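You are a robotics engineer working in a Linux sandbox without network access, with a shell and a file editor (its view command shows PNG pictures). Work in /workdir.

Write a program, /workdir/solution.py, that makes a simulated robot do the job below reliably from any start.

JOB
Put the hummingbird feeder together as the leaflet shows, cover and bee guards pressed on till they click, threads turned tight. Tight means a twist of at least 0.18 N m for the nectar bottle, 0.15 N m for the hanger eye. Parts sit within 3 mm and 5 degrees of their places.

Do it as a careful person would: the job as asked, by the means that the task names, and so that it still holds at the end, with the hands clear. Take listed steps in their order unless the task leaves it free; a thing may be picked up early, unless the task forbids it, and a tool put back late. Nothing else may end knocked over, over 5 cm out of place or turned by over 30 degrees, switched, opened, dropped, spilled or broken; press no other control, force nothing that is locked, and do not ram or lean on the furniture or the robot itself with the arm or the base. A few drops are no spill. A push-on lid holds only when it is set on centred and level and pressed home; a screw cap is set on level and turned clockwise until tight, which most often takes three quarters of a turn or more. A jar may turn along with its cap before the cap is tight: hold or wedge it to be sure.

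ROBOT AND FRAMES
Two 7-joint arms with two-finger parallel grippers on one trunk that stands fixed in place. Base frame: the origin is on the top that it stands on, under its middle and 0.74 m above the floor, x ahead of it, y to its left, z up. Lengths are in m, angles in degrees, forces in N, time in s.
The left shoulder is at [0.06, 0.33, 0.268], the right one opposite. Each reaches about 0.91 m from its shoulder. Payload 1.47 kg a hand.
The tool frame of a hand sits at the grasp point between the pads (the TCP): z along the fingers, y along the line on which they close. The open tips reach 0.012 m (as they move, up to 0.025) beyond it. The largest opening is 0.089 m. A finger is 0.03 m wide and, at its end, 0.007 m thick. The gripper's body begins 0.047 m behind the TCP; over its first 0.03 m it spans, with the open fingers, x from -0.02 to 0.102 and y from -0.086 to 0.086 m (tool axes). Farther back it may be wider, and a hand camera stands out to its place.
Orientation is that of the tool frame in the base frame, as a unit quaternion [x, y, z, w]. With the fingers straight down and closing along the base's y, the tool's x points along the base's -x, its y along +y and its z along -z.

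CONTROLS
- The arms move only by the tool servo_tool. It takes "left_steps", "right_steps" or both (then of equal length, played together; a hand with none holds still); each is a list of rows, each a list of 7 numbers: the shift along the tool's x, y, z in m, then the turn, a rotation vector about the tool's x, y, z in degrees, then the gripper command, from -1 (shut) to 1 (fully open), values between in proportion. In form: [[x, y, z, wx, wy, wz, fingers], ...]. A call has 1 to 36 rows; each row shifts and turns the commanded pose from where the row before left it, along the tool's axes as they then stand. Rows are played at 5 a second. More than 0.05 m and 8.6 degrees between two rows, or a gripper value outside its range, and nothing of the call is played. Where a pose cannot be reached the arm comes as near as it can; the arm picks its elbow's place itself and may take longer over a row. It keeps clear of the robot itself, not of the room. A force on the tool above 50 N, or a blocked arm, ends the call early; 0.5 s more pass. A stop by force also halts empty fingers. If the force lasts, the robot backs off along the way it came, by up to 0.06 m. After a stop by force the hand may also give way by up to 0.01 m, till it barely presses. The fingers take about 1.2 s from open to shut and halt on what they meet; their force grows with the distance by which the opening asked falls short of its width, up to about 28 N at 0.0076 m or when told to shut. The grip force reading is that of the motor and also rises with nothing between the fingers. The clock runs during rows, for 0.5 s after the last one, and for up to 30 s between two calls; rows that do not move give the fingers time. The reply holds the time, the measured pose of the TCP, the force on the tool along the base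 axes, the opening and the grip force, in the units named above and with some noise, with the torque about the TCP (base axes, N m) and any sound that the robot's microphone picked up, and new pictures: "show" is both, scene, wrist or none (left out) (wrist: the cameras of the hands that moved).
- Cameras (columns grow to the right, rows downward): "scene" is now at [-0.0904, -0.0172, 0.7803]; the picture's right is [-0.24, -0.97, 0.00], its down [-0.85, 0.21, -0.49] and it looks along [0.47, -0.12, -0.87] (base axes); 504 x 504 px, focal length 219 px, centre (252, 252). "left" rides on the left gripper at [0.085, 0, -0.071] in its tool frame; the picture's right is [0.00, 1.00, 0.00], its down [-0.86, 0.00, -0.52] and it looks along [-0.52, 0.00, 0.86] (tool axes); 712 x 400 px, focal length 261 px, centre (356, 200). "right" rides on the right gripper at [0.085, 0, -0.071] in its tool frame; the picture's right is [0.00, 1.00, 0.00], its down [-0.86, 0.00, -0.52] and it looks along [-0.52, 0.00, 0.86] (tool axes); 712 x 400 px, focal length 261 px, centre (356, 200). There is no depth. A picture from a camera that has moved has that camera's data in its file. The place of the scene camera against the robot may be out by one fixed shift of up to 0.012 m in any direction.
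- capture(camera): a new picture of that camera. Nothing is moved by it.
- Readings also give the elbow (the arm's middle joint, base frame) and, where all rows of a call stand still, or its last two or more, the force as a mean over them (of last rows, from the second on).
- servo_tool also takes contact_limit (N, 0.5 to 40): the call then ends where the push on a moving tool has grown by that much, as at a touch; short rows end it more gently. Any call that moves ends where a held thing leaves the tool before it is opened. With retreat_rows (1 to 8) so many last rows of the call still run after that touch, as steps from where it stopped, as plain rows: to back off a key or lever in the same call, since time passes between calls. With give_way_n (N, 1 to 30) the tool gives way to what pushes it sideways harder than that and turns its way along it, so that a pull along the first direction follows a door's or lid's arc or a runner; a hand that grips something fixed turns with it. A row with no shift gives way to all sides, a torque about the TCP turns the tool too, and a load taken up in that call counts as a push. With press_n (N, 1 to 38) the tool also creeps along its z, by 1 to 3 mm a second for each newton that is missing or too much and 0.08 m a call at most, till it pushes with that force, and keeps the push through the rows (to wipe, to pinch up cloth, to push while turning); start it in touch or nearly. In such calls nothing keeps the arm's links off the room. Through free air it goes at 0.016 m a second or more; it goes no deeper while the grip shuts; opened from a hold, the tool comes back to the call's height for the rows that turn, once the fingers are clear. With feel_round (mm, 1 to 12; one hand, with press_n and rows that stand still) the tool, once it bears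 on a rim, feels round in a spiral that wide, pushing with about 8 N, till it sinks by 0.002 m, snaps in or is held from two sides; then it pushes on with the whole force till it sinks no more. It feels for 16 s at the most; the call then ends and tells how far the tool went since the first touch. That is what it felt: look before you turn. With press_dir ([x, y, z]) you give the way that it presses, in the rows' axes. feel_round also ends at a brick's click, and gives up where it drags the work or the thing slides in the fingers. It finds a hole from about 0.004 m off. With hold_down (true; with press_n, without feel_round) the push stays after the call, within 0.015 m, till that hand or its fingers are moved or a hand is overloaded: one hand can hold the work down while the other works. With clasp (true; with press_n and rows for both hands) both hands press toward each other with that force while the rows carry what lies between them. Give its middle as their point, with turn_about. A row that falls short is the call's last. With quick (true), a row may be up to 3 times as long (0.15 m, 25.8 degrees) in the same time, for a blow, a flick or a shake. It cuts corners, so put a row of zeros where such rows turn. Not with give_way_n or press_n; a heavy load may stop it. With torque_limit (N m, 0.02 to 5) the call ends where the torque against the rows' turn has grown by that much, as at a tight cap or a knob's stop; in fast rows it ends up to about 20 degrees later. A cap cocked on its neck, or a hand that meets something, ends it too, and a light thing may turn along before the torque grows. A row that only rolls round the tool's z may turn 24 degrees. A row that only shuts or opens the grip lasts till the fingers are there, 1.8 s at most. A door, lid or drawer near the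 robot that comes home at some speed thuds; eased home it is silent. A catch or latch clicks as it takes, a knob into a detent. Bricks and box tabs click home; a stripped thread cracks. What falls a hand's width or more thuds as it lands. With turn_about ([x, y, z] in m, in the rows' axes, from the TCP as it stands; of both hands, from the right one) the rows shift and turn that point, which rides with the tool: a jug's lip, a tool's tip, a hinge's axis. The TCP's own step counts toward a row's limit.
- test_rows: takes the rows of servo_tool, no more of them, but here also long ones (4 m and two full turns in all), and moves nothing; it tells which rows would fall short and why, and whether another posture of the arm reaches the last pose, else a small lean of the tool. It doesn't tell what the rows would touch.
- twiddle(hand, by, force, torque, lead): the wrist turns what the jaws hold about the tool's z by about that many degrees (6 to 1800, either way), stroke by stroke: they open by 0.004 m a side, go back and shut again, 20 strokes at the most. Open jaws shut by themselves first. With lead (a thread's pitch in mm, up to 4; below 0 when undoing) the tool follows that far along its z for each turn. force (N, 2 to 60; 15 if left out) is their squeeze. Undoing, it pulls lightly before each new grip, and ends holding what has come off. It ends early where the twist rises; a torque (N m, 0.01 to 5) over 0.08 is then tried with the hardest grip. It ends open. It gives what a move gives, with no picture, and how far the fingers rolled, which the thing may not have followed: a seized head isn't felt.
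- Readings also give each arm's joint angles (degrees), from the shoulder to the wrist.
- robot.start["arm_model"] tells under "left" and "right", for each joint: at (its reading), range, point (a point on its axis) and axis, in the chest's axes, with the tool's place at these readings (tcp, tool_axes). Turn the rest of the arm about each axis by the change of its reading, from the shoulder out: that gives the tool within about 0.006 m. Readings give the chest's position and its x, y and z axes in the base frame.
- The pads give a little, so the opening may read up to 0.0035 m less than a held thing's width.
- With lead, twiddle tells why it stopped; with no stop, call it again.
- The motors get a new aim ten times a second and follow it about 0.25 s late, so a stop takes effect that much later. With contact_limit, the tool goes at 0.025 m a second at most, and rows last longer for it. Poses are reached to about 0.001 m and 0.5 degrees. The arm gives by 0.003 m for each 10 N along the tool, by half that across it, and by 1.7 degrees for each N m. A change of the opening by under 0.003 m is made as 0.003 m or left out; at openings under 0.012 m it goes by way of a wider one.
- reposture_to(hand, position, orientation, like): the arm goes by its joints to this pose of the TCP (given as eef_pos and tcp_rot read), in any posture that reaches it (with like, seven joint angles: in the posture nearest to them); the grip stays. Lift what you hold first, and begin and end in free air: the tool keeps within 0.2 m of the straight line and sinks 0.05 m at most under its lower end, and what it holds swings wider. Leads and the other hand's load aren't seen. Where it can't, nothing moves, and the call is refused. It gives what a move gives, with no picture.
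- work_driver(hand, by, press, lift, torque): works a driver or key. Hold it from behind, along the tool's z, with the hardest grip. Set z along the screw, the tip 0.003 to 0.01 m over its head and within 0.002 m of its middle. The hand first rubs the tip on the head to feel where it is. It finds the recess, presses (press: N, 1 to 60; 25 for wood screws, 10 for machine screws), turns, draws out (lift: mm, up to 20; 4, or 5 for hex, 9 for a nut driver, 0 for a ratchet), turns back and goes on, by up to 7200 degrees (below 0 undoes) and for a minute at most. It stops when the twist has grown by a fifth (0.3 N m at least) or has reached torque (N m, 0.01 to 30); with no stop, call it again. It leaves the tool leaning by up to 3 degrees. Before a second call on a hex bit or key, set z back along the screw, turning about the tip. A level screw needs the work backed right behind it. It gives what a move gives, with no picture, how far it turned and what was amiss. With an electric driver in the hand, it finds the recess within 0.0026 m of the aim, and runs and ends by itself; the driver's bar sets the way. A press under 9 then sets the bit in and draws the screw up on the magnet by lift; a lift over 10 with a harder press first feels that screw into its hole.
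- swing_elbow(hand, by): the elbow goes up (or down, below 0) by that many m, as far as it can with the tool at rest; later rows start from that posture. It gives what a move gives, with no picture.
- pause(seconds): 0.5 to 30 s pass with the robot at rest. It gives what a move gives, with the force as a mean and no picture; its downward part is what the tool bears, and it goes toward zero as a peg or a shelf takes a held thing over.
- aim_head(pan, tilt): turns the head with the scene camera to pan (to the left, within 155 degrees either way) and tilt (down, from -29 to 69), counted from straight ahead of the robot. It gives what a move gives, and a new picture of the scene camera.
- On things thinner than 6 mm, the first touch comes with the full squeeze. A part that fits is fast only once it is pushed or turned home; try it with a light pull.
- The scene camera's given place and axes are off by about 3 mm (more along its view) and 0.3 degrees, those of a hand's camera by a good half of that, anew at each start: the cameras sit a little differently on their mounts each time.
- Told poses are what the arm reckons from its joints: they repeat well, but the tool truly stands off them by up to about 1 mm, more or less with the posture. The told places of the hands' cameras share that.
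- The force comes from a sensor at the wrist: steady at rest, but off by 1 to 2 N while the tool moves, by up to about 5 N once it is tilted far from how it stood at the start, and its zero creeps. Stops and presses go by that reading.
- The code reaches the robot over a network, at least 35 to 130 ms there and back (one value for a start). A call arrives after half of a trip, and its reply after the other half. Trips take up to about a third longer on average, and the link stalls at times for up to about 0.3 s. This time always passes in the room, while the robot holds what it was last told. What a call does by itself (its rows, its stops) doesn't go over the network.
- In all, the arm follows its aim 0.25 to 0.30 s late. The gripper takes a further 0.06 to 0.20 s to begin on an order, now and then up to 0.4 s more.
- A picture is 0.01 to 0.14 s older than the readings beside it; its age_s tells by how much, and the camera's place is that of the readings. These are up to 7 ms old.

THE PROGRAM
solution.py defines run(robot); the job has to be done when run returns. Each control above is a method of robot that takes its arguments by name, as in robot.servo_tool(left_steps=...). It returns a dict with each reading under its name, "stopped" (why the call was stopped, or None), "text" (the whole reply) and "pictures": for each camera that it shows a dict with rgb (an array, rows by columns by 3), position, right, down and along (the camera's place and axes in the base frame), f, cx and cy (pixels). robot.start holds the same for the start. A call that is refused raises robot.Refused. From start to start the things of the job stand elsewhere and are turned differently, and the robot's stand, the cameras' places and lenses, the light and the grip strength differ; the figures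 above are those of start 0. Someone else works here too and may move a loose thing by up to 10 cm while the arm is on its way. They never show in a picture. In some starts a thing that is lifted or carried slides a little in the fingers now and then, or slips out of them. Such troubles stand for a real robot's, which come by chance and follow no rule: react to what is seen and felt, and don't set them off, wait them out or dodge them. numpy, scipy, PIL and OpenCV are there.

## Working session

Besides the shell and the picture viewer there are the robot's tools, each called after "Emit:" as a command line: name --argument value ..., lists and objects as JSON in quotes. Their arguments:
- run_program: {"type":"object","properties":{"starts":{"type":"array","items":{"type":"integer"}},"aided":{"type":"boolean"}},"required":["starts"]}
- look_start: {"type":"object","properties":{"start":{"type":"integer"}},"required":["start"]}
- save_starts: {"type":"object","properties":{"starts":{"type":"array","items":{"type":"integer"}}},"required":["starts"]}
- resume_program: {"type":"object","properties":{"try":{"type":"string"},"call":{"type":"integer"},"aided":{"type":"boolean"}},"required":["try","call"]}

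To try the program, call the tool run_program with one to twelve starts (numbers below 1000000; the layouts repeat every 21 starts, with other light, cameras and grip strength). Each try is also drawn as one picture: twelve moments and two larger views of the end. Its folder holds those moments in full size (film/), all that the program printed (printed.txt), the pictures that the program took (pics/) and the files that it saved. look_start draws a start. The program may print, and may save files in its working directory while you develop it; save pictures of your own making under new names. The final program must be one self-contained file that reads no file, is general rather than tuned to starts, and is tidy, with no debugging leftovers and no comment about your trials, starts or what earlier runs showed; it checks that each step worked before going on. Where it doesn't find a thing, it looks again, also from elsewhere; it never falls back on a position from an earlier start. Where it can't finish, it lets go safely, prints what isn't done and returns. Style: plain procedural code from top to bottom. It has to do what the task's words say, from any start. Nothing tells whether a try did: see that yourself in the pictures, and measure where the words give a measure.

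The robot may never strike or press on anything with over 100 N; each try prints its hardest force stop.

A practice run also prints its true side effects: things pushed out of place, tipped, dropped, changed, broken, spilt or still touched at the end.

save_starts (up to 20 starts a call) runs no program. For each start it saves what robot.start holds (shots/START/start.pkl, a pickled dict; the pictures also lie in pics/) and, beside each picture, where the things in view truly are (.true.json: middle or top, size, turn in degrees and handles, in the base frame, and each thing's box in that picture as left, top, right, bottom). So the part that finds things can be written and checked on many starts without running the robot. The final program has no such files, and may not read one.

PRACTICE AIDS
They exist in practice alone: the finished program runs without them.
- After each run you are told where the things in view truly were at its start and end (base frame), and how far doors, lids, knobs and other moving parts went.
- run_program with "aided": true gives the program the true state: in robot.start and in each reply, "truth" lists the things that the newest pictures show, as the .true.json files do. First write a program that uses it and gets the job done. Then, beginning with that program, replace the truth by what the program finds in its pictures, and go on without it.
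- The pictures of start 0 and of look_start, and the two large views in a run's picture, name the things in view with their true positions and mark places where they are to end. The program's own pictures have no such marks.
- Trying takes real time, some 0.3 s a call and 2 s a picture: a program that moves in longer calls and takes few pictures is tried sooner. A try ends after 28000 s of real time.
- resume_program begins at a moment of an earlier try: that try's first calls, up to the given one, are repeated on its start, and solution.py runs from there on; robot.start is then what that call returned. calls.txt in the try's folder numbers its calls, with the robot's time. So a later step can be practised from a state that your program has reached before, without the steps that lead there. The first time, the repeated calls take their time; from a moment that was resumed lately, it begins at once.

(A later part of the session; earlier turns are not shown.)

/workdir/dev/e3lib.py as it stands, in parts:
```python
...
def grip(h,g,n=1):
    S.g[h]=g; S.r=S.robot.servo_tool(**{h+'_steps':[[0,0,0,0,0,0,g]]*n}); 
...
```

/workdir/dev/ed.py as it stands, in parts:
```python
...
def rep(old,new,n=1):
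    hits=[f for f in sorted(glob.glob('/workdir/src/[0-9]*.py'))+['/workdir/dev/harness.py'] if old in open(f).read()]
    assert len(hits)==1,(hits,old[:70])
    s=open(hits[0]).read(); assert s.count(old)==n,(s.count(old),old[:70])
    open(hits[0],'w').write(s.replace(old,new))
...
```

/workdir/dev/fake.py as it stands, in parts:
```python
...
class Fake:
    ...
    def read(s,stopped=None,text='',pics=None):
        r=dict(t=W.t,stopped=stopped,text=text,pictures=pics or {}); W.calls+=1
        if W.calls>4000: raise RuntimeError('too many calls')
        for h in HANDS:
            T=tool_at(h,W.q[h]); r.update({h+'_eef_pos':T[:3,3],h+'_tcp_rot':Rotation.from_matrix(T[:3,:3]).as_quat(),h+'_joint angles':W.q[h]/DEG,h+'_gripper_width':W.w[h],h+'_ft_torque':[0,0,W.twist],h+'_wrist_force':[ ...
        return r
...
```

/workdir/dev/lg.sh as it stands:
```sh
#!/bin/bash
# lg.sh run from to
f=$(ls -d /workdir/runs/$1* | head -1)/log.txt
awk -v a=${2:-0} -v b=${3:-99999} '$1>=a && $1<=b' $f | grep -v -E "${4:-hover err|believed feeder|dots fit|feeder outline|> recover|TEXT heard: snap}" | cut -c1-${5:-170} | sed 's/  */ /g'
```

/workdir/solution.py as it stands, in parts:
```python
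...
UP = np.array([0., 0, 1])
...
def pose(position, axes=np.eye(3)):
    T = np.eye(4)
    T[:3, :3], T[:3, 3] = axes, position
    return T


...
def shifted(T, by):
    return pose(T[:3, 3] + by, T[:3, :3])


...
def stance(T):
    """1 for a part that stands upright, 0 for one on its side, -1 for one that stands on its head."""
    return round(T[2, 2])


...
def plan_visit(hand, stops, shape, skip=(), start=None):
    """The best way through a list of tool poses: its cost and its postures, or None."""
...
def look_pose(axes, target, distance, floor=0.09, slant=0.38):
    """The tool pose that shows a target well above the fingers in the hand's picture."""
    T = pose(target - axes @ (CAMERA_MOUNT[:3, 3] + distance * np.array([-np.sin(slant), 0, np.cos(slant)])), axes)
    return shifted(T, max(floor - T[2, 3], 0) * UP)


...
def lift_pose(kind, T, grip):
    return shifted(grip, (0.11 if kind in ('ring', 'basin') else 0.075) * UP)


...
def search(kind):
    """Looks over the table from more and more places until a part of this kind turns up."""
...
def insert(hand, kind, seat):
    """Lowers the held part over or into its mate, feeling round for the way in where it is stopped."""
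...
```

```bash
cd /workdir; cat src/50_space.py src/55_grips.py | head -c 29900
```

```text
# ---------------------------------------------------------------- free space and paths

SILL_HEIGHT = 0.37
TRAVEL_FLOOR = 0.06
JOINT_WEIGHT = np.array([1.3, 1.3, 1, 1, 0.5, 0.5, 0.4])
LONGEST_HOP = np.radians([70, 35, 35, 35, 35, 35, 110])


def hand_shape(width, load=None):
    """The spheres that ride on a tool: gripper, fingers at an opening, and a part that is held."""
    spheres = [HAND_SPHERES, finger_spheres(width)]
    if load is not None:
        points = carried(load.pose, np.vstack(SOLIDS[load.kind])[::4])
        spheres.append(np.column_stack([points, np.full(len(points), 1e-4)]))
    return np.vstack(spheres)


def load_of(hand):
    return S.held if S.held is not None and S.held.hand == hand else None


def shape_now(hand):
    return hand_shape(opening(hand), load_of(hand))


def posts(skip=()):
    """The things on the table as upright cylinders (x, y, radius, top)."""
    found = [np.array([9., 9, 0, 0])]
    for thing in S.things:
        kind, T = thing.kind, thing.pose
        if any(thing is other for other in skip):
            continue
        if not stance(T):
            found += [np.r_[carried(T, z * UP)[:2], RADIUS[kind], 2 * LYING_HEIGHT[kind]]
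                      for z in np.linspace(0.1, 0.9, 5) * HEIGHT[kind]]
            continue
        for piece, place in [(kind, np.eye(4))] + (S.mounted if kind == 'basin' else []):
            x, y, z = (T @ place)[:3, 3]
            found.append(np.array([x, y, RADIUS[piece], z + HEIGHT[piece]]))
    return np.array(found)


def sphere_gaps(centres, radii, spheres):
    """The least gap between each set of spheres (n, m) and some other spheres."""
    a, b = centres.astype(np.float32), spheres[:, :3].astype(np.float32)
    squared = (a ** 2).sum(axis=-1)[..., None] - 2 * a @ b.T + (b ** 2).sum(axis=-1)
    return ((np.sqrt(np.maximum(squared, 0)) - spheres[:, 3].astype(np.float32)).min(axis=-1) - radii).min(axis=-1)


def wall_gaps(points):
    """How far points are from the walls that may stand by the table's ends, and from the window behind the leaflet."""
    inside = S.table[:, 2] - points[..., :2] @ S.table[:, :2].T
    back = 1 + 2 * np.argmin(S.table[1::2, 2] - S.table[1::2, :2] @ S.leaflet[:2, 3])
    off_sill = np.maximum(np.abs(points[..., 2] - SILL_HEIGHT) - 0.03, 0)
    sill = np.hypot(np.maximum(inside[..., back] - 0.022, 0), off_sill)
    return np.minimum(sill, (inside + np.roll([0.02, 0.05, 0.35, 0.05], back)).min(axis=-1))


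def gaps_of(hand, q, shape, skip=(), travelling=False, others=None):
    """How much room each posture (row) leaves to each sort of obstacle (column), beyond the safety margins."""
    centres, radii, link = arm_spheres(hand, q, shape)
    moving, outer, on_tool = link > 0, link > 3, link == 7
    margin, off_body = (0.015, 0.025) if travelling else (0, 0.005)
    faces = leaflet_faces(S.leaflet)
    leaflet = (centres[:, moving] @ faces[:, :3].T + faces[:, 3]).max(axis=-1) - radii[moving] - 0.015
    above = centres[..., 2] - radii
    floor = above - TRAVEL_FLOOR if travelling else np.where(radii > 0.01, above - 0.004, 20 * (above + 0.0015))
    x, y, radius, top = posts(skip).T
    beside = np.hypot(centres[:, outer, :1] - x, centres[:, outer, 1:2] - y) - radius
    things = np.hypot(np.maximum(beside, 0), np.maximum(centres[:, outer, 2:] - top, 0)).min(axis=-1) - radii[outer]
    own_base = flat_distance(FIXED_SPHERES[:, :2], SHOULDER[hand][:2]) < 0.1
    upper_arm = np.linalg.norm(centres[:, on_tool, None] - centres[:, None, link < 3], axis=-1) - radii[link < 3]
    gaps = [(wall_gaps(centres[:, moving]) - radii[moving]).min(axis=1), leaflet.min(axis=1), floor.min(axis=1),
            things.min(axis=1) - margin, (upper_arm.min(axis=-1) - radii[on_tool]).min(axis=1) - 0.005 - off_body,
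            sphere_gaps(centres[:, moving], radii[moving], FIXED_SPHERES[~own_base]) - off_body,
            sphere_gaps(centres[:, outer], radii[outer], FIXED_SPHERES[own_base]) - off_body]
    return np.column_stack(gaps + ([] if others is None else [sphere_gaps(centres, radii, others) - 0.03]))


def clearance(hand, q, shape, skip=(), travelling=False):
    """The least room that each posture leaves; below zero it must not be taken."""
    return gaps_of(hand, q, shape, skip, travelling).min(axis=1)


def strain(q):
    """How awkward postures are: near a joint's stop, stretched out, or twisted out of the upright plane."""
    room = np.minimum(q - JOINT_MIN, JOINT_MAX - q).min(axis=-1)
    return (np.where((room < 6 * DEG) | (q[..., 3] < 34 * DEG), np.inf, 0) + 3 * np.maximum(0.35 - room, 0)
            + 2 * np.maximum(1.0 - q[..., 3], 0) + 3 * np.maximum(0.35 - np.abs(q[..., 5]), 0)
            + (0.3 * np.sin(q[..., [2, 4]]) ** 2 + 0.2 * np.abs(q[..., [2, 4]])).sum(axis=-1))


def poses_between(A, B, step, turn):
    """Evenly spaced poses after A up to B."""
    rotation = Rotation.from_matrix(A[:3, :3].T @ B[:3, :3]).as_rotvec()
    n = int(max(np.linalg.norm(B[:3, 3] - A[:3, 3]) / step, np.linalg.norm(rotation) / turn) - 1e-6) + 1
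    return [pose(A[:3, 3] + (B[:3, 3] - A[:3, 3]) * k / n, A[:3, :3] @ Rotation.from_rotvec(rotation * k / n).as_matrix())
            for k in range(1, n + 1)]


def track(hand, q, stops):
    """The postures (n, steps, 7) that postures q at the first stop pass through as the tool visits the others."""
    passed = [q]
    for A, B in zip(stops, stops[1:]):
        for T in poses_between(A, B, 0.06, 31 * DEG):
            passed.append(steered(hand, passed[-1], T))
    return np.stack(passed, axis=1)


def plan_visit(hand, stops, shape, skip=(), start=None):
    """The best way through a list of tool poses: its cost and its postures, or None."""
    if np.linalg.norm(np.array(stops)[:, :3, 3] - SHOULDER[hand], axis=1).max() > 0.93:
        return None
    if start is None:
        family = postures_for(hand, stops[0])
        family = family[np.argsort(strain(family))][:(strain(family) < 4).sum()]
        elbows = np.round(link_frames(hand, family)[0][:, 3] / 0.06) if len(family) else np.zeros((0, 3))
        arrivals = family[np.sort(np.unique(elbows, axis=0, return_index=True)[1])[:6]]
    else:
        arrivals = start[None]
    if not len(arrivals):
        return None
    ways = track(hand, arrivals, stops)
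    costs = strain(ways[:, start is not None:]).max(axis=1)
    for k in np.argsort(costs)[:np.isfinite(costs).sum()]:
        room = gaps_of(hand, ways[k], shape, skip)
        if start is not None:
            room = room[1:] - np.minimum(room[0], 0)
        if room.min() >= 0:
            tightness = np.interp(min(room.min(), room[:, 4:].min() - 0.012), [-0.012, 0, 0.008, 0.027], [2.2, 1.6, 0.6, 0])
            return SimpleNamespace(hand=hand, stops=stops, postures=ways[k], cost=costs[k] + tightness)
    return None


def upright_postures(hand):
    """Postures all round the shoulder with the arm in an upright plane and the fingers down."""
    found = []
    for reach in (0.2, 0.28, 0.37, 0.48, 0.6):
        for z in (0.12, 0.18, 0.26, 0.36, 0.47):
            family = postures_for(hand, pose(SHOULDER[hand] * [1, 1, 0] + [reach, 0, z], tool_axes(0)))
            family = family[(np.abs(family[:, [0, 2, 4, 6]]).max(axis=1) < 0.02) & np.isfinite(strain(family))]
            found += [q + np.eye(7)[0] * swing * DEG for q in family[:1] for swing in range(-168, 169, 14)]
    return np.array(found)


def with_rolls(postures, rolls):
    return np.vstack([np.column_stack([postures[:, :6], np.full(len(postures), roll)]) for roll in rolls])


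def joint_line(a, b, step=0.04):
    return np.linspace(a, b, 2 + int(np.abs((b - a) * JOINT_WEIGHT).max() / step))


def along_path(path, step):
    return np.vstack([path[0]] + [joint_line(a, b, step)[1:] for a, b in zip(path, path[1:])])


def way_tester(hand, ends, headroom=None):
    """A function that tells how far the even motion between two postures is free, and whether all of it is.

    The wrist has to stay off the first joint's axis. With a headroom, the tool has to stay over the table and may
    rise only by so much above the higher end. Near the two ends of a journey the way may be as tight as it is there."""
    shape, others = shape_now(hand), standing_spheres(OTHER[hand], joints(OTHER[hand]))

    def gaps(q):
        wrist, place = link_frames(hand, q)[0][:, [5, 7]].transpose(1, 0, 2)
        room = [gaps_of(hand, q, shape, travelling=True, others=others), flat_distance(wrist, SHOULDER[hand]) - 0.11]
        return np.column_stack(room + ([inside_table(place) - 0.02, top + headroom - place[:, 2]] if headroom else []))

    def free_part(a, b):
        line = joint_line(a, b)
        for k in range(0, len(line), 20):
            q = line[k:k + 20]
            nearness = np.clip(2 - np.abs((q[:, None] - ends) * JOINT_WEIGHT).max(axis=-1) / 0.4, 0, 1)
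            blocked = (gaps(q) < (nearness[..., None] * tightness).min(axis=1) - 0.002).any(axis=1)
            if blocked.any():
                return line[:k + blocked.argmax()], False
        return line, True

    top = link_frames(hand, ends)[0][:, 7, 2].max()
    tightness = np.minimum(gaps(ends), 0)
    return free_part


def random_posture(hand, near):
    if S.random.random() < 0.5:
        q = near + S.random.normal(0, S.random.choice([0.15, 0.5, 1]), 7) / JOINT_WEIGHT
    else:
        q = np.r_[S.random.choice(S.upright[hand])[:6] + S.random.normal(0, 0.15, 6), near[6]]
    return np.clip(q, np.maximum(JOINT_MIN + 7 * DEG, [-9, -55 * DEG, -9, 35 * DEG, -9, -9, -9]), JOINT_MAX - 7 * DEG)


def grow_path(hand, ends, free_part, rounds):
    """Grows trees of free motions from both ends until they meet; gives the path through them, or None."""
    trees = [[[q]] for q in ends]

    def grow(tree, aim):
        branch = tree[np.linalg.norm((np.array([path[-1] for path in tree]) - aim) * JOINT_WEIGHT, axis=1).argmin()]
        line, whole = free_part(branch[-1], aim)
        tree += [branch + [q] for q in line[:0 if whole else 2:-7][::-1]]
        return whole

    for _ in range(rounds):
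        small, large = sorted(trees, key=len)
        size = len(small)
        grow(small, random_posture(hand, small[S.random.integers(size)][-1]))
        if len(small) > size and grow(large, small[-1][-1]):
            return np.array(trees[0][-1] + trees[1][-1][-2::-1])
    return None


def straightened(path, free_part):
    """A path with its corners cut and with no joint moving more than it has to."""
    for _ in range(4):
        dense, k = along_path(path[::-1], 0.35), 0
        path = [dense[0]]
        while k < len(dense) - 1:
            k = next(j for j in range(len(dense) - 1, k, -1) if j == k + 1 or free_part(dense[k], dense[j])[1])
            path.append(dense[k])
        path = np.array(path)
        gone = np.r_[0, np.linalg.norm(np.diff(path, axis=0), axis=1).cumsum()]
        for joint in range(7):
            even = path.copy()
            even[:, joint] = np.interp(gone, gone[[0, -1]], path[[0, -1], joint])
            if all(free_part(a, b)[1] for a, b in zip(even, even[1:])):
                path = even
    return path


def find_path(hand, goal):
    """Postures from the present one to a goal between which the joints may move evenly, or None.

    With a part in the hand the path keeps low and over the table where it can."""
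    ends = np.array([joints(hand), goal])
    for headroom in (0.1, 0.25, None) if load_of(hand) else (None, None):
        free_part = way_tester(hand, ends, headroom)
        if free_part(*ends)[1]:
            return ends
        path = grow_path(hand, ends, free_part, 400 * (1 + min(len(S.dead_ends), 3)))
        if path is not None:
            return straightened(path, free_part)
    return None


def hops(hand, a, b):
    """An even joint motion cut into pieces along which the tool neither sags, swings wide nor tips its load far."""
    places, axes = (frames[:, 7] for frames in link_frames(hand, np.linspace(a, b, 13)))
    run = places[-1] - places[0]
    along = np.clip((places - places[0]) @ run / (run @ run + 1e-9), 0, 1)
    swing = np.linalg.norm(places - places[0] - along[:, None] * run, axis=1).max()
    sag = places[[0, -1], 2].min() - places[:, 2].min()
    tips = load_of(hand) is not None and (axes[:, 2] @ axes[0, 2]).min() < np.cos(35 * DEG)
    if swing < 0.12 and sag < 0.02 and not tips and (np.abs(b - a) < LONGEST_HOP).all():
        return [b]
    return hops(hand, a, (a + b) / 2) + hops(hand, (a + b) / 2, b)


# ---------------------------------------------------------------- how each part is gripped and where it goes

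# Opening to approach with, width when held, height of the fingertips and of the middle of the grip, all in mm.
GRIPS = {'basin': (18, 5.7, 12, 24), 'ring': (16, 7.3, 2.5, 5), 'cover': (56, 48.7, 25, 31),
         'flower': (39, 28, 1.6, 5), 'guard': (27, 16, 3.5, 7), 'bottle': (74, 51.2, 102, 113),
         'moat': (68, 53.5, 4, 9), 'eye': (40, 4.8, 32, 42)}
LYING_GRIPS = {'bottle': (86, 52, 12, 26), 'eye': (44, 22, 4, 11), 'guard': (34, 16, 2.5, 8)}
ALONG_LYING = {'bottle': (0.085, 0.11, 0.06), 'eye': (0.0225, 0.025), 'guard': (0.008,)}
BANKS = {'bottle': (0, -12, 12, -22, 22), 'eye': (0, -12, 12), 'guard': (0,)}
ERECTING_LEANS = {'bottle': (45, 30, 57, -33, 15), 'eye': (57, 66, -33), 'guard': (76, 68)}
PAD_HALF = 15.5 * MM
GUARD_DROP = 8 * MM  # leaning fingers meet the table before a guard between them does

# Height above the table of a part's underside where it first meets the feeder, and where it ends.
ENTRY = {'ring': 0.034, 'cover': 0.034, 'flower': 0.0555, 'guard': 0.0555, 'bottle': 0.0585, 'moat': 0.189, 'eye': 0.189}
SEAT = {'ring': 0.008, 'cover': 0.0225, 'flower': 0.038, 'guard': 0.046, 'bottle': 0.038, 'moat': 0.173, 'eye': 0.177}
TIGHT = {'bottle': 0.18, 'eye': 0.15}
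PITCH = {'bottle': 4 * MM, 'eye': 1 * MM}


def grip_numbers(kind, T):
    return np.array((GRIPS if stance(T) else LYING_GRIPS)[kind]) * MM


def grip_pose(kind, T, point, yaw, lean, bank):
    """The tool pose at which the pads close on a part at a point of the table, with their lowest corner off it.

    The tool leans about the line on which it closes, and banks about the axis of a part that lies on its side."""
    _, width, tips, middle = grip_numbers(kind, T)
    if bank:
        tips = max(tips, middle - (middle - 0.002 - (width / 2 + 0.007) * abs(np.sin(bank))) / np.cos(bank))
    R, side, pivot = tool_axes(yaw, lean), np.sign(lean), np.r_[point[:2], middle]
    ahead = min((middle - tips) / np.tan(2 * abs(lean) + 1e-9), PAD_HALF * np.cos(lean))
    corner = (tips - middle) * UP - side * ahead * heading(yaw)
    banked = pose(pivot, Rotation.from_rotvec(bank * heading(yaw)).as_matrix())
    return banked @ pose(corner - R @ [-side * PAD_HALF, 0, tip_reach(width)], R)


def grip_options(kind, T, leans):
    """Tool poses at which a part can be gripped, each with a cost."""
    own, ways = yaw_of(T[:3, 0]), []
    if not stance(T):
        for (rank, along), flip, bank in product(enumerate(ALONG_LYING[kind]), (0, np.pi), BANKS[kind]):
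            ways.append((carried(T, along * UP), yaw_of(T[:3, 2]) + flip, bank * DEG, 0.3 * rank + abs(bank) / 25))
    elif kind in ('ring', 'basin'):
        for k, off, side in product(range(5), (0, -14, 14), (-90, 90)):
            angle = own + FIFTH * (k + 0.5) + off * DEG
            point = T[:3, 3] + (0.089 if kind == 'ring' else 0.0583) * heading(angle)
            ways.append((point, angle + side * DEG, 0, abs(off) / 70))
    elif kind in ('cover', 'flower'):
        for k, side in product(range(5), (-90, 90)):
            point = T[:3, 3] - (kind == 'cover') * 0.8 * MM * heading(own + k * FIFTH)
            ways.append((point, own + k * FIFTH + side * DEG, 0, 0))
    else:
        ways = [(T[:3, 3], own + turn * DEG, 0, 0) for turn in range(0, 360, 180 if kind == 'eye' else 18)]
    if kind in ('flower', 'guard') and stance(T) > 0:
        ways += [(point + off * heading(yaw), yaw, 0, 0.7) for point, yaw, _, _ in ways for off in (-0.007, 0.007)]
    best = 0 if stance(T) > 0 else ERECTING_LEANS[kind][0]
    return [SimpleNamespace(tool=grip_pose(kind, T, point, yaw, lean * DEG, bank), lean=lean,
                            cost=cost + abs(lean - best) / 50)
            for point, yaw, bank, cost in ways for lean in leans]


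def look_pose(axes, target, distance, floor=0.09, slant=0.38):
    """The tool pose that shows a target well above the fingers in the hand's picture."""
    T = pose(target - axes @ (CAMERA_MOUNT[:3, 3] + distance * np.array([-np.sin(slant), 0, np.cos(slant)])), axes)
    return shifted(T, max(floor - T[2, 3], 0) * UP)


def raised(T, height):
    return shifted(T, max(height - T[2, 3], 0) * UP)


def pick_stops(kind, T, grip):
    """Where the tool looks at a part, where it stands over it, and where it grips it."""
    size = RADIUS[kind] if stance(T) else HEIGHT[kind] / 2
    top = middle_of(kind, T) + abs(stance(T)) * HEIGHT[kind] / 2 * UP
    over = shifted(grip, max(top[2] + 0.055 - grip[2, 3], 0.04) * UP)
    return [look_pose(grip[:3, :3], top, 0.15 + size, over[2, 3] + 0.025), over, grip]


def lift_pose(kind, T, grip):
    return shifted(grip, (0.11 if kind in ('ring', 'basin') else 0.075) * UP)


def plan_pick(hand, thing, grip, start=None):
    stops = pick_stops(thing.kind, thing.pose, grip)
    shape = hand_shape(grip_numbers(thing.kind, thing.pose)[0])
    if start is not None:
        stops = [tool(hand)] + stops
    return plan_visit(hand, stops + [lift_pose(thing.kind, thing.pose, grip)], shape, [thing], start)


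def load_for(hand, thing, grip):
    """A part as it will sit in the hand, once the closing fingers have brought it to their middle."""
    T = np.linalg.inv(grip) @ thing.pose
    T[1, 3] = np.sign(T[1, 3]) * {'ring': 0.087, 'basin': 0.0575}.get(thing.kind, 0)
    opened, width = grip_numbers(thing.kind, thing.pose)[:2]
    return SimpleNamespace(hand=hand, kind=thing.kind, pose=T, gripped=T, width=width, opened=opened)


def seat_options(kind, feeder, port):
    """Poses in which a part may end on the feeder, each with a cost."""
    if kind in ('flower', 'guard'):
        place = feeder @ upright(PORT_CIRCLE * heading(port * FIFTH) + SEAT[kind] * UP, port * FIFTH)
        turns = np.arange(0, 360, 72 if kind == 'flower' else 12)
    else:
        place = feeder @ pose(SEAT[kind] * UP)
        turns = np.arange(0, 360, 72 if kind == 'cover' else 24)
    return [place @ upright([0, 0, 0], turn * DEG) for turn in turns]


def feeder_look(load, feeder, seat):
    """The tool pose that shows the place of a held part without the part hiding it."""
    axes = (seat @ np.linalg.inv(load.pose))[:3, :3]
    target = np.r_[feeder.pose[:2, 3], ENTRY[load.kind]]
    aside = {'ring': (0.04, -0.08 * np.sign(load.pose[1, 3]), 0.13), 'cover': (0.035, 0.14, 0.13),
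             'bottle': (0.035, 0.09, 0.16)}.get(load.kind)
    if aside is None:
        return [look_pose(axes, target, 0.165 if load.kind == 'eye' else 0.155, slant=0.38 if target[2] > 0.1 else 0.26)]
    return [pose(target - axes @ (np.array(aside) * [1, side, 1]), axes) for side in (1, -1)[:1 + (load.kind != 'ring')]]


def mounting_plans(load, feeder, port, gone=()):
    """The visits to the feeder that put a held part in its place, once some things are gone from the table."""
    for seat in seat_options(load.kind, feeder.pose, port):
        end = seat @ np.linalg.inv(load.pose)
        outward = (end - feeder.pose)[:3, 3] * [1, 1, 0] / PORT_CIRCLE
        if load.kind in ('flower', 'guard') and (abs(end[:3, 1] @ outward) > 0.37 or np.linalg.norm(outward) < 0.95):
            continue
        for look in feeder_look(load, feeder, seat):
            stops = [look, shifted(end, (ENTRY[load.kind] - SEAT[load.kind] + 0.03) * UP), end]
            if load.kind in TIGHT:
                stops += [end @ upright([0, 0, 0], turn * DEG) for turn in (110, 215)]
            plan = plan_visit(load.hand, stops, hand_shape(load.opened, load), [feeder, *gone])
            if plan:
                plan.seat, plan.port = seat, port
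                yield plan


def failures(plan):
    """How often no way was found to about the posture that a plan begins with."""
    return sum(hand == plan.hand and np.abs(q - plan.postures[0]).max() < 0.5 for hand, q in S.dead_ends)


def burden(plan):
    return plan.cost + 2 * failures(plan)


def preference(plan):
    """A plan's cost with the way to it; chance has a share that grows with each setback, so that others get tried."""
    way = np.abs(plan.postures[0] - joints(plan.hand)).max()
    return burden(plan) + 0.1 * way + 0.3 * (plan.hand != S.last_hand) + 0.4 * S.setbacks * S.random.random()


def serving_costs(kind, feeder, ports, gone, enough=0.5):
    """For each hand that can put this kind of part on the feeder, what that costs; a low enough cost ends the search."""
    part = SimpleNamespace(kind=kind, pose=np.eye(4))
    grips = [option.tool for option in grip_options(kind, part.pose, [0])[:2 if kind == 'ring' else 1]]
    costs = {}
    for hand, port, grip in product(HANDS, ports, grips):
        plans = mounting_plans(load_for(hand, part, grip), feeder, port, gone)
        while costs.get(hand, 9) > enough and (plan := next(plans, None)):
            costs[hand] = min(plan.cost, costs.get(hand, 9))
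    return costs


def pick_plans(thing, hands, leans):
    """The ways to pick a thing up; hands gives each hand's extra cost."""
    for hand, option in product(hands, grip_options(thing.kind, thing.pose, leans)):
        plan = plan_pick(hand, thing, option.tool)
        if plan:
            plan.cost += option.cost + hands[hand]
            plan.load, plan.lean = load_for(hand, thing, option.tool), option.lean
            yield plan


def footprint(kind, erect):
    """The radius that a part takes up on the table."""
    return RADIUS['ring'] if kind == 'basin' else max(RADIUS[kind], 0.03) if erect else HEIGHT[kind] / 2


def room_round(points, skip):
    """How far points of the table are from the things on it."""
    x, y, radius, _ = posts(skip).T
    return (np.hypot(points[:, :1] - x, points[:, 1:2] - y) - radius).min(axis=1)


def free_spots(size, hands, skip):
    """Clear places on the table, well within reach of one of the hands and not far from the feeder, best first."""
    grid, faces, feet = S.cells, leaflet_faces(S.leaflet), FIXED_SPHERES[FIXED_SPHERES[:, 2] < 0.3, :3]
    room = np.min([room_round(grid, skip), flat_distance(grid[:, None], grid[~S.seen]).min(axis=1, initial=9),
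                   (grid @ faces[:, :3].T + faces[:, 3]).max(axis=1) - 0.04, inside_table(grid) - 0.02,
                   flat_distance(grid[:, None], feet).min(axis=1) - 0.1], axis=0)
    reach = np.min([np.abs(flat_distance(grid, SHOULDER[hand]) - 0.47) for hand in hands], axis=0)
    cost = (10 * np.maximum(reach - 0.1, 0) + 15 * np.maximum(size + 0.07 - room, 0) + flat_distance(grid, S.site)
            + 5 * np.maximum(0.2 - inside_table(grid), 0))
    spots = []
    for k in np.argsort(cost):
        if room[k] > size + 0.012 and len(spots) < 14 and all(flat_distance(grid[k], p) > 0.06 for p in spots):
            spots.append(grid[k])
    return spots


def plan_setting_down(load, takers, skip, erect):
    """A visit that sets a held part on a free place near the feeder's, where one of any takers can grip it well."""
    kind, tool_uppermost = load.kind, upright([0, 0, 0], -np.pi / 2 - yaw_of(load.pose[2]))
    for spot in free_spots(footprint(kind, erect), takers or [load.hand], skip):
        plans = []
        for yaw in np.arange(0, 360, 24) * DEG:
            place = upright(spot, yaw) if erect else lying(kind, spot, yaw) @ tool_uppermost
            end = shifted(place @ np.linalg.inv(load.pose), (kind == 'guard') * GUARD_DROP * UP)
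            stops = [shifted(end, 0.085 * UP), end, shifted(end, 0.12 * UP)]
            plan = plan_visit(load.hand, stops, hand_shape(load.opened, load), skip)
            if plan and not failures(plan):
                plan.place = place
                plans.append(plan)
        for plan in sorted(plans, key=preference)[:3]:
            if not takers or suits(SimpleNamespace(kind=kind, pose=plan.place), takers, skip):
                return plan
    return None


def suits(thing, takers, skip):
    """Whether work could go on with a thing if it stood there, in place of those to skip."""
    things = S.things
    S.things = [other for other in things if not any(other is old for old in skip)] + [thing]
    if thing.kind == 'basin':
        good = workable(thing)
    else:
        plans = pick_plans(thing, dict.fromkeys(takers, 0), [0] if stance(thing.pose) else ERECTING_LEANS[thing.kind])
        good = any(plan.cost < 1.3 and plan.load.pose[2, 2] < -0.2 for plan in plans)
    S.things = things
    return good


def workable(feeder):
    """Whether every step can be done with ease on a basin at this place."""
    for step, kind in enumerate(SEAT):
        gone = [thing for thing in S.things if thing.kind in list(SEAT)[:step + (kind != 'flower')]]
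        for port in range(5 if kind == 'flower' else 1):
            if min(serving_costs(kind, feeder, [port], gone, 1.5).values(), default=9) > 1.5:
                return False
    return True


def plan_moving(thing, takers, limit):
    """A way to pick up a thing that has to be stood up or brought nearer before it can be mounted, or None."""
    leans = (0, 15, 30, 45, 58, 70, -18, -33) if stance(thing.pose) > 0 else {*ERECTING_LEANS[thing.kind], 66, 30, 15, 0}
    ways, tried = [], set()
    for plan in pick_plans(thing, {hand: 0.2 * (hand not in takers) for hand in HANDS}, leans):
        if plan.load.pose[2, 2] < -0.2:
            ways.append((preference(plan) + 3 * max(plan.load.pose[2, 2] + 0.7, 0), plan, True))
        if stance(thing.pose) < 1:
            ways.append((preference(plan) + 2 + S.shifts, plan, False))
    for _, plan, erect in sorted(ways, key=lambda way: way[0]):
        manner = plan.hand, erect, round(plan.load.pose[2, 2], 1), round(plan.load.pose[0, 2], 1)
        if manner not in tried and burden(plan) < limit:
            tried.add(manner)
            if plan_setting_down(plan.load, takers, [thing], erect):
                plan.erect = erect
                return plan
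    return None
```

```bash
cd /workdir; cp solution.py tmp/solution_dev035.py; cp -r src tmp/src_035; cat src/build.sh; src/build.sh; awk 'length>120 {print FILENAME":"FNR": "length}' src/*.py; python -m pyflakes solution.py 2>&1 | head; python - <<'E'
import re,ast
s=open('solution.py').read()
t=ast.parse(s)
names=[n.name for n in t.body if isinstance(n,(ast.FunctionDef,ast.ClassDef))]+[x.id for n in t.body if isinstance(n,ast.Assign) for tg in n.targets for x in ast.walk(tg) if isinstance(x,ast.Name)]
for n in names:
    if len(re.findall(r'\b'+n+r'\b',s))<2: print('unused',n)
for f in ast.walk(t):
    if isinstance(f,ast.FunctionDef):
        used={x.id for x in ast.walk(f) if isinstance(x,ast.Name) and isinstance(x.ctx,ast.Load)}
        for a in f.args.args:
            if a.arg not in used: print('unused arg',f.name,a.arg)
        st={x.id for x in ast.walk(f) if isinstance(x,ast.Name) and isinstance(x.ctx,ast.Store)}
        for v in st-used-{'_'}: print('unused local',f.name,v)
print(re.findall(r'S\.log|S\.check|traceback|# dev',s))
E
wc solution.py; cat dev/harness.py
```

```text
#!/bin/bash
cd /workdir
if [ "$1" = dev ]; then cat src/[0-9]*.py dev/harness.py $2 > solution.py; else cat src/[0-9]*.py | grep -v '  # dev$' > solution.py; fi
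python -m py_compile solution.py && wc -l solution.py
2261 solution.py
src/50_space.py:97: 122
src/50_space.py:130: 124
src/55_grips.py:15: 121
src/55_grips.py:120: 121
src/55_grips.py:121: 121
src/55_grips.py:157: 121
src/55_grips.py:249: 121
python3.13: No module named pyflakes
unused arg lift_pose T
[]
  2261  13823 106152 solution.py


# ================================================================ development harness
import pickle, copy, time, traceback, os
_SHORT={'feeder basin':'basin','perch ring':'ring','feeder flower':'flower','ant moat':'moat','feeder cover':'cover','bee guard':'guard','nectar bottle':'bottle','hanger eye':'eye','leaflet':'leaflet'}
_LOG=open('log.txt','w'); _SNAP=[]; _TR={'list':[]}; _N={'pic':0,'call':0}
def _fmt(x):
    if isinstance(x,np.ndarray): return np.array2string(x,precision=1 if np.abs(x).max(initial=0)>9 else 2,suppress_small=True,max_line_width=200,separator=',').replace(' ','')
    if isinstance(x,(float,np.floating)): return '%.3g'%x if abs(x)<10 else '%.1f'%x
    if isinstance(x,(list,tuple)): return '('+' '.join(map(_fmt,x))+')'
    return str(x)
def _log(*a):
    print('%6.1f c%d p%d'%(S.reading['t'],_N['call'],_N['pic']),*map(_fmt,a),file=_LOG,flush=True)
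def _near(kind,p):
    c=[t for t in _TR['list'] if _SHORT.get(t['name'])==kind]
    return min(c,key=lambda t:np.linalg.norm(np.array(t['centre'])-p)) if c else None
def _check(what,x):
    if what in('gripped',): _log(what,x.kind,'w',opening(S.last_hand)/MM,'tcp',tool(S.last_hand)[:3,3]/MM,'F',S.reading[S.last_hand+'_grasp_force'])
    if what=='load':
        p=middle_of(x.kind,tool(x.hand)@x.pose); t=_near(x.kind,p)
        if t: _log('   true-believed load (tool axes)',(np.array(t['centre'])-p)@tool(x.hand)[:3,:3]/MM,'tilt',t.get('tilt'))
    if what=='feeder':
        t=_near('basin',x[:3,3]); c=_near('cover',x[:3,3])
        if t: _log('   true-believed feeder',(np.array(t['centre'])-x[:3,3])[:2]/MM, 'cover' ,c and (np.array(c['centre'])-x[:3,3])[:2]/MM, c and wrapped((c['yaw']+90)*DEG-yaw_of(x[:3,0]),FIFTH)/DEG)
    if what=='hover':
        h=S.held.hand; _log('hover err',((tool(h)@S.held.pose)-x)[:2,3]/MM)
S.log=_log; S.check=_check
_CALLS=[]; _KNOWN=[]
def _news():
    b=_near('basin',np.zeros(3))
    for t in _TR['list']:
        k=_SHORT.get(t['name']); p=np.array(t['centre'])
        if k is None or any(k==a and np.linalg.norm(p-q)<0.006 for a,q in _KNOWN): continue
        if S.held is not None and k==S.held.kind and np.linalg.norm(p-tool(S.held.hand)[:3,3])<0.12: continue
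        _KNOWN.append((k,p)); on=b is not None and k!='basin' and flat_distance(p,b['centre'])<0.05 and (t.get('tilt') or 0)<3
        if getattr(S,'begun',0) and not on: _log('NEW',k,p/MM,'tilt',t.get('tilt'))
class _Robot:
    def __init__(self,r): self.r=r; self.start=r.start; self.Refused=r.Refused
    def __getattr__(self,n):
        f=getattr(self.r,n)
        def call(**k):
            _N['call']+=1; out=f(**k)
            if out.get('truth') is not None and out.get('pictures'): _TR['list']=out['truth']; _news()
            if 'left_joint angles' in out: _CALLS.append((n,k,{a:b for a,b in out.items() if a not in('pictures','truth')}))
            if out.get('stopped') and 'as was asked' not in out['stopped'] and 'amount asked' not in out['stopped']: _log('STOP',n,out['stopped'])
            if S.held is not None and 'left_gripper_width' in out:
                w=out[S.held.hand+'_gripper_width']
                if abs(w-_N.get('w',w))>0.0008 and _N.get('id')==id(S.held): _log('WIDTH',n,_N['w']/MM,w/MM)
                _N['w']=w; _N['id']=id(S.held)
            for l in out.get('text','').split('\n'):
                if 'heard' in l or 'short' in l: _log('TEXT',l[:200])
            for cam,p in (out.get('pictures') or {}).items():
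                _N['pic']+=1; p['_n']=_N['pic']
                rd={a:b for a,b in (out if 't' in out and 'left_eef_pos' in out else S.reading).items() if a not in('pictures','text','truth')}
                st={a:copy.deepcopy(b) for a,b in vars(S).items() if a not in('robot','log','check','reading','upright','cells','random')}
                _SNAP.append(dict(n=_N['pic'],call=_N['call'],cam=cam,pic={a:b for a,b in p.items() if a!='rgb'},reading=rd,state=st,truth=out.get('truth')))
            return out
        return call
def _wrap(name,show):
    f=globals()[name]
    def g(*a,**k):
        _log('>',name,*show(*a,**k)); S.begun=getattr(S,'begun',0) or name=='mount'
        try: return f(*a,**k)
        except Setback as e:
            if not getattr(e,'told',0): _log('SETBACK',e); e.told=1; _SNAP.append(dict(n=-1,state={a:copy.deepcopy(b) for a,b in vars(S).items() if a not in('robot','log','check','upright','reading')},reading={a:b for a,b in S.reading.items() if a!='pictures'}))
            raise
    globals()[name]=g
_wrap('pick_up',lambda t,p:(t.kind,t.pose[:2,3],p.hand,'lean',p.lean,'cost',p.cost,p.postures[0]/DEG))
_wrap('set_down',lambda t,e:(list(t),e)); _wrap('put_on',lambda:(S.held.kind,S.held.hand)); _wrap('search',lambda k:(k,)); _wrap('mount',lambda k:(k,'=========',[(t.kind[:2],*np.round(t.pose[:2,3]*100).astype(int).tolist()) for t in S.things] if not S.mounted else '')); _wrap('recover',lambda:()); _wrap('clear_round',lambda t:(t.kind,)); _wrap('look_closer',lambda t:(t.kind,t.pose[:2,3])); _wrap('shift',lambda t,h,l=None:(t.kind,l))
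_wrap('follow',lambda h,p:(h,len(p)-1,p[-1]/DEG))
_run=run
def run(robot):
    t0=time.process_time()
    try: _run(_Robot(robot))
    except Exception:
        print(traceback.format_exc()[-1500:]); print(traceback.format_exc(),file=_LOG)
    _log('END cpu',time.process_time()-t0); print('t',S.reading['t'],'calls',_N['call'],'pics',_N['pic'],'cpu %.0f'%(time.process_time()-t0))
    pickle.dump(_SNAP,open('snap.pkl','wb')); pickle.dump(_CALLS,open('calls.pkl','wb'))
```

```bash
cd /workdir; dev/lg.sh 035_start144 490 560; echo; dev/lg.sh 035_start149 535 590; echo; dev/lg.sh 035_start145 30 300 | head -70
```

```text
 499.1 c335 p49 home at 46.5
 501.1 c336 p49 click? 20 1 45.4 (-5.3 -2.5 20.8)
 505.8 c341 p50 shows guard 0.987
 505.8 c341 p50 > mount bottle ========= 
 505.8 c341 p50 > shift bottle inf
 505.8 c341 p50 > pick_up bottle [0.21,0.34] right lean 45 cost 1.08 [78.2,14.8,0.5,149.5,0.1,-30.5,16.5]
 510.6 c342 p50 > follow right 1 [78.2,14.8,0.5,149.5,0.1,-30.5,16.5]
 516.2 c348 p51 examine bottle (([213.4,348.2] 0.93 0.978) ([213.4,348.2] 0.925 0.978))
 516.2 c349 p51 TEXT right hand out of reach, approached as far as the arm can: row 3 (row 3: the arm would meet the robot's body; short by 0.007 m and 0.0 degrees)
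 517.7 c349 p51 SETBACK the right arm did not get through
 522.3 c354 p52 > mount bottle ========= 
 522.3 c354 p52 > shift bottle inf
 522.3 c354 p52 > pick_up bottle [0.21,0.35] right lean 45 cost 1.44 [140.8,25.9,-58.1,145.4,-5.7,-21.6,34.5]
 526.3 c355 p52 > follow right 1 [140.8,25.9,-58.1,145.4,-5.7,-21.6,34.5]
 530.0 c359 p53 examine bottle (([213.4,348.9] 0.876 0.982) ([213.4,349.] 0.886 0.983))
 536.5 c362 p53 gripped bottle w 52.0 tcp [165.3,244.4,38.7] F 27.2
 538.8 c364 p53 > set_down (left right) True
 538.8 c364 p53 > follow right 3 [25.6,-11.,3.7,137.8,24.6,92.4,27.]
 559.9 c376 p54 > pick_up bottle [0.2,-0.13] left lean 0 cost 0.184 [72.7,3.3,2.2,113.2,-0.1,63.5,123.]

 536.3 c346 p49 click? 20 1 45.2 (-3.5 4.5 18.8)
 541.2 c351 p50 shows guard 0.984
 541.2 c351 p50 > mount guard ========= 
 541.2 c351 p50 > pick_up guard [-0.,0.22] right lean 0 cost 2.31 [100.4,25.5,-1.1,106.,0.6,48.5,99.]
 545.0 c352 p50 > follow left 2 [140.,-43.6,0.,111.6,0.,112.1,-10.9]
 551.8 c357 p50 > follow right 2 [100.4,25.5,-1.1,106.,0.6,48.5,99.]
 557.6 c362 p51 examine guard (([-4.5,220.] 1 1) ([-4.5,220.] 1 1))
 557.6 c363 p51 TEXT right hand out of reach, approached as far as the arm can: row 1 (row 1: the arm would meet the robot's body; short by 0.023 m and 0.0 degrees)
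 559.4 c363 p51 SETBACK the right arm did not get through
 563.6 c367 p52 > mount guard ========= 
 563.6 c367 p52 > pick_up guard [-0.,0.22] right lean 0 cost 2.24 [96.5,20.6,-0.4,113.6,0.2,45.8,-12.]
 565.7 c368 p52 > follow right 3 [96.5,20.6,-0.4,113.6,0.2,45.8,-12.]
 571.6 c373 p53 examine guard (([-5.1,220.1] 0.967 0.972) ([-5.1,220.1] 0.967 0.972))
 577.6 c376 p53 gripped guard w 15.6 tcp [-5.6,220.1,29.5] F 28.0
 579.9 c378 p53 > put_on guard right
 579.9 c378 p53 > follow right 3 [53.5,13.7,1.8,116.,-0.6,50.5,150.]
 588.2 c384 p54 true-believed load (tool axes) [0.15,-0.2,0.4] tilt 0
 588.2 c384 p54 slide guard 0 0.452 0.452

 30.2 c25 p10 > follow right 1 [28.,-14.5,0.,91.6,0.,102.9,-20.]
 34.8 c29 p11 > follow right 1 [28.,-14.5,0.,91.6,0.,102.9,90.]
 40.5 c34 p13 > mount ring ========= ((ba 38 -11) (ri 51 -29) (fl 57 -12) (fl 65 -20) (fl 75 -27) (gu 39 19) (gu 41 15) (gu 43 6) (gu 47 -2) (fl 54 -5) (co 26 3) (gu 15 
 40.5 c34 p13 > pick_up ring [0.51,-0.29] right lean 0 cost 0.637 [-2.3,1.1,6.7,127.5,-0.2,51.5,58.5]
 50.4 c35 p13 > follow right 1 [-2.3,1.1,6.7,127.5,-0.2,51.5,58.5]
 53.7 c39 p14 examine ring (([508.7,-293.3] 0.113 0.356) ([492.3,-277.5] 1 0.584))
 56.0 c42 p15 examine ring (([492.2,-277.8] 1 0.574) ([492.2,-277.8] 1 0.573))
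 61.9 c45 p15 gripped ring w 6.9 tcp [548.6,-208.3,27.] F 28.0
 65.0 c49 p16 true-believed load (tool axes) [0.73,0.54,-2.27] tilt 0
 65.0 c49 p16 > put_on ring right
 65.0 c49 p16 SETBACK the ring cannot be mounted with this grip
 66.7 c50 p16 > set_down (right) True
 66.7 c50 p16 > follow right 2 [3.2,21.5,-1.6,108.9,0.9,49.6,117.]
 81.6 c59 p17 > mount ring ========= ((ba 38 -11) (gu 39 19) (gu 41 15) (gu 43 6) (gu 47 -2) (co 26 3) (gu 15 -2) (ey 8 15) (bo 21 34) (bo 42 -17) (fl 64 -20) (fl 57 -12
 81.6 c59 p17 > shift basin None
 81.6 c59 p17 > pick_up basin [0.38,-0.11] right lean 0 cost 0.0127 [38.4,-9.9,-2.8,138.7,-0.6,51.2,126.]
 89.0 c60 p17 > follow right 1 [38.4,-9.9,-2.8,138.7,-0.6,51.2,126.]
 91.2 c63 p17 NEW ring [524.,-275.,6.] tilt 0
 91.2 c63 p18 examine basin (([380.5,-105.9] 0.972 1) ([380.5,-105.9] 0.972 1))
 97.9 c66 p18 gripped basin w 5.5 tcp [322.2,-105.9,37.1] F 27.2
 101.1 c70 p19 true-believed load (tool axes) [0.85,0.5,-0.2] tilt 0
 101.1 c70 p19 > set_down (left right) True
 101.1 c70 p19 > follow right 1 [49.3,-28.2,-0.4,162.2,-0.5,46.1,-76.5]
 120.0 c79 p20 > shift ring inf
 120.0 c79 p20 > pick_up ring [0.52,-0.28] right lean 0 cost 0.333 [3.7,4.5,3.6,123.3,-0.4,52.2,-70.5]
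 124.7 c80 p20 > follow right 1 [3.7,4.5,3.6,123.3,-0.4,52.2,-70.5]
 129.5 c84 p20 NEW basin [201.,-149.,17.] tilt 0
 129.5 c84 p21 examine ring (([524.1,-275.6] 1 0.578) ([524.1,-275.6] 1 0.578))
 135.4 c87 p21 gripped ring w 7.1 tcp [611.4,-294.3,27.5] F 27.8
 138.5 c91 p22 true-believed load (tool axes) [-0.33,-0.02,-2.03] tilt 0
 138.5 c91 p22 > set_down (left) True
 138.5 c91 p22 > follow left 1 [140.,-43.6,0.,111.6,0.,112.1,88.9]
 143.0 c93 p22 > follow right 4 [142.2,26.2,-0.9,101.5,0.9,52.3,-129.]
 166.9 c106 p23 > pick_up ring [-0.3,0.02] left lean 0 cost 0.528 [137.6,5.4,1.8,122.2,-0.2,52.4,49.5]
 168.2 c107 p23 > follow right 1 [140.,-43.6,0.,111.6,0.,112.1,-127.2]
 171.3 c109 p23 > follow left 2 [137.6,5.4,1.8,122.2,-0.2,52.4,49.5]
 175.7 c114 p23 NEW ring [-299.,25.,6.] tilt 0
 175.7 c114 p24 examine ring (([-299.5,24.6] 1 0.575) ([-299.4,24.6] 1 0.576))
 181.4 c117 p24 gripped ring w 7.1 tcp [-388.6,25.3,27.2] F 27.7
 184.5 c121 p25 true-believed load (tool axes) [-1.7,-0.17,-1.81] tilt 0
 184.5 c121 p25 > put_on ring left
 184.5 c121 p25 > follow right 1 [137.5,-43.7,1.,111.7,0.7,112.,-128.6]
 184.5 c121 p25 SETBACK no free way for the left arm
 184.5 c121 p25 > set_down (left) True
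 184.5 c121 p25 > follow left 1 [142.4,23.6,-0.,105.5,-0.1,50.9,76.5]
 203.4 c129 p26 > mount ring ========= ((gu 39 19) (gu 41 15) (co 26 3) (ey 8 15) (bo 21 34) (bo 42 -17) (fl 64 -20) (fl 57 -12) (mo 59 -39) (fl 72 -35) (gu 46 -2) (gu 43
 203.4 c129 p26 > pick_up ring [-0.3,0.02] left lean 0 cost 0.533 [136.,4.7,3.3,123.1,-0.3,52.2,109.5]
 207.0 c130 p26 > follow left 1 [136.,4.7,3.3,123.1,-0.3,52.2,109.5]
 209.2 c133 p27 examine ring (([-299.3,25.9] 1 0.575) ([-299.3,25.9] 1 0.576))
 215.0 c136 p27 gripped ring w 7.1 tcp [-256.7,103.7,27.2] F 27.9
 218.2 c140 p28 true-believed load (tool axes) [-0.68,-0.95,-1.61] tilt 0
 218.2 c140 p28 > put_on ring left
 218.2 c140 p28 > follow left 4 [69.6,2.7,13.8,124.9,-0.8,52.4,6.]
 240.4 c151 p29 true-believed load (tool axes) [-1.14,0.55,-1.02] tilt 1
 259.2 c157 p29 home at 8.04
 263.6 c162 p30 shows ring 0.409
 263.6 c162 p30 > mount cover ========= 
 263.6 c162 p30 > pick_up cover [0.26,0.03] left lean 0 cost 0.0105 [55.1,-17.6,0.5,145.9,0.2,51.7,1.5]
 266.0 c163 p30 > follow left 1 [55.1,-17.6,0.5,145.9,0.2,51.7,1.5]
 269.1 c167 p31 examine cover (([262.5,32.] 1 0.969) ([262.5,32.] 1 0.969))
 273.7 c169 p31 SETBACK the fingers came down on something at the cover
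 276.9 c173 p31 NEW cover [330.,20.,18.] tilt 0
 276.9 c173 p32 > mount cover ========= 
 276.9 c173 p32 > pick_up cover [0.33,0.02] left lean 0 cost 0.0101 [49.6,-6.5,-0.1,135.2,-0.,51.3,67.5]
 278.6 c174 p32 > follow left 1 [49.6,-6.5,-0.1,135.2,-0.,51.3,67.5]
 281.4 c177 p33 examine cover (([331.4,20.1] 1 0.972) ([331.4,20.1] 1 0.972))
 287.6 c180 p33 gripped cover w 48.3 tcp [331.3,20.8,48.3] F 27.5
 289.8 c182 p33 > put_on cover left
 289.8 c182 p33 > follow left 1 [70.8,-16.9,-0.6,145.4,-0.2,51.5,64.5]
 291.7 c185 p34 true-believed load (tool axes) [-0.96,-0.34,0.5] tilt 0
```

```bash
cd /workdir; cat dev/ed.py; python - <<'E'
import sys; sys.path.insert(0,'dev')
from ed import *
rep("""    return [pose(A[:3, 3] + (B[:3, 3] - A[:3, 3]) * k / n, A[:3, :3] @ Rotation.from_rotvec(rotation * k / n).as_matrix())
            for k in range(1, n + 1)]""",
"""    return [pose(A[:3, 3] + share * (B - A)[:3, 3], A[:3, :3] @ Rotation.from_rotvec(share * rotation).as_matrix())
            for share in np.arange(1, n + 1) / n]""")
rep("""            tightness = np.interp(min(room.min(), room[:, 4:].min() - 0.012), [-0.012, 0, 0.008, 0.027], [2.2, 1.6, 0.6, 0])
""","""            least = min(room.min(), room[:, 4:].min() - 0.012)
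            tightness = np.interp(least, [-0.012, 0, 0.008, 0.027], [2.2, 1.6, 0.6, 0])
""")
rep("""ENTRY = {'ring': 0.034, 'cover': 0.034, 'flower': 0.0555, 'guard': 0.0555, 'bottle': 0.0585, 'moat': 0.189, 'eye': 0.189}""",
"""ENTRY = {'ring': 0.034, 'cover': 0.034, 'flower': 0.0555, 'guard': 0.0555, 'bottle': 0.0585, 'moat': 0.189,
         'eye': 0.189}""")
rep("""        return [look_pose(axes, target, 0.165 if load.kind == 'eye' else 0.155, slant=0.38 if target[2] > 0.1 else 0.26)]
    return [pose(target - axes @ (np.array(aside) * [1, side, 1]), axes) for side in (1, -1)[:1 + (load.kind != 'ring')]]""",
"""        distance, slant = 0.165 if load.kind == 'eye' else 0.155, 0.38 if target[2] > 0.1 else 0.26
        return [look_pose(axes, target, distance, slant=slant)]
    sides = (1,) if load.kind == 'ring' else (1, -1)
    return [pose(target - axes @ (np.array(aside) * [1, side, 1]), axes) for side in sides]""")
rep('''    """For each hand that can put this kind of part on the feeder, what that costs; a low enough cost ends the search."""''',
'''    """For each hand that can put this kind of part on the feeder, what that costs; a low cost ends the search."""''')
rep("""    leans = (0, 15, 30, 45, 58, 70, -18, -33) if stance(thing.pose) > 0 else {*ERECTING_LEANS[thing.kind], 66, 30, 15, 0}
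    ways, tried = [], set()
""","""    leans = UPRIGHT_LEANS if stance(thing.pose) > 0 else {*ERECTING_LEANS[thing.kind], 66, 30, 15, 0}
    ways, tried = [], set()
""")
rep("""ERECTING_LEANS = {""","""UPRIGHT_LEANS = (0, 15, 30, 45, 58, 70, -18, -33)
ERECTING_LEANS = {""")
rep("""def lift_pose(kind, T, grip):
    return shifted(grip, (0.11 if kind in ('ring', 'basin') else 0.075) * UP)


""","")
rep("""    \"\"\"Where the tool looks at a part, where it stands over it, and where it grips it.\"\"\"""","""    \"\"\"Where the tool looks at a part, where it stands over it, where it grips it and where it lifts it to.\"\"\"""")
rep("""    return [look_pose(grip[:3, :3], top, 0.15 + size, over[2, 3] + 0.025), over, grip]""",
"""    lifted = shifted(grip, (0.11 if kind in ('ring', 'basin') else 0.075) * UP)
    return [look_pose(grip[:3, :3], top, 0.15 + size, over[2, 3] + 0.025), over, grip, lifted]""")
rep("""    return plan_visit(hand, stops + [lift_pose(thing.kind, thing.pose, grip)], shape, [thing], start)""","""    return plan_visit(hand, stops, shape, [thing], start)""")
E
grep -n 'pick_stops\|lift_pose' src/*.py dev/fake.py; src/build.sh; awk 'length>120 {print FILENAME":"FNR": "length}' solution.py
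```

```text
import glob
def rep(old,new,n=1):
    hits=[f for f in sorted(glob.glob('/workdir/src/[0-9]*.py'))+['/workdir/dev/harness.py'] if old in open(f).read()]
    assert len(hits)==1,(hits,old[:70])
    s=open(hits[0]).read(); assert s.count(old)==n,(s.count(old),old[:70])
    open(hits[0],'w').write(s.replace(old,new))
def fn(name,new):
    """replace a whole top-level function"""
    import re
    for f in sorted(glob.glob('/workdir/src/[0-9]*.py')):
        s=open(f).read(); m=re.search(r'^def %s\(.*?(?=^\n\n\S|\Z)'%name,s,re.S|re.M)
        if m:
            tail=s[m.end():]
            body=new.strip('\n')+'\n' if new.strip() else ''
            if not body: tail=tail[2:]
            elif not tail: body+='\n\n'
            open(f,'w').write(s[:m.start()]+body+tail); return
    assert 0,name
src/55_grips.py:76:def pick_stops(kind, T, grip):
src/55_grips.py:86:    stops = pick_stops(thing.kind, thing.pose, grip)
2263 solution.py
```

```bash
cd /workdir; cp solution.py tmp/final_a.py; cd dev; timeout 300 python fake.py 0:4 2>&1 | tail -8; cd ..; src/build.sh; cmp solution.py tmp/final_a.py && echo same
```

```text
0 ok n=15 t=776 cpu=41 high=0.29 shifts=6 search=0  {'the eye needs another grip': 1}
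1 ok n=15 t=677 cpu=32 high=0.27 shifts=3 search=0  
2 ok n=15 t=741 cpu=34 high=0.27 shifts=5 search=0  
3 ok n=15 t=784 cpu=34 high=0.27 shifts=6 search=0  
2263 solution.py
same
```

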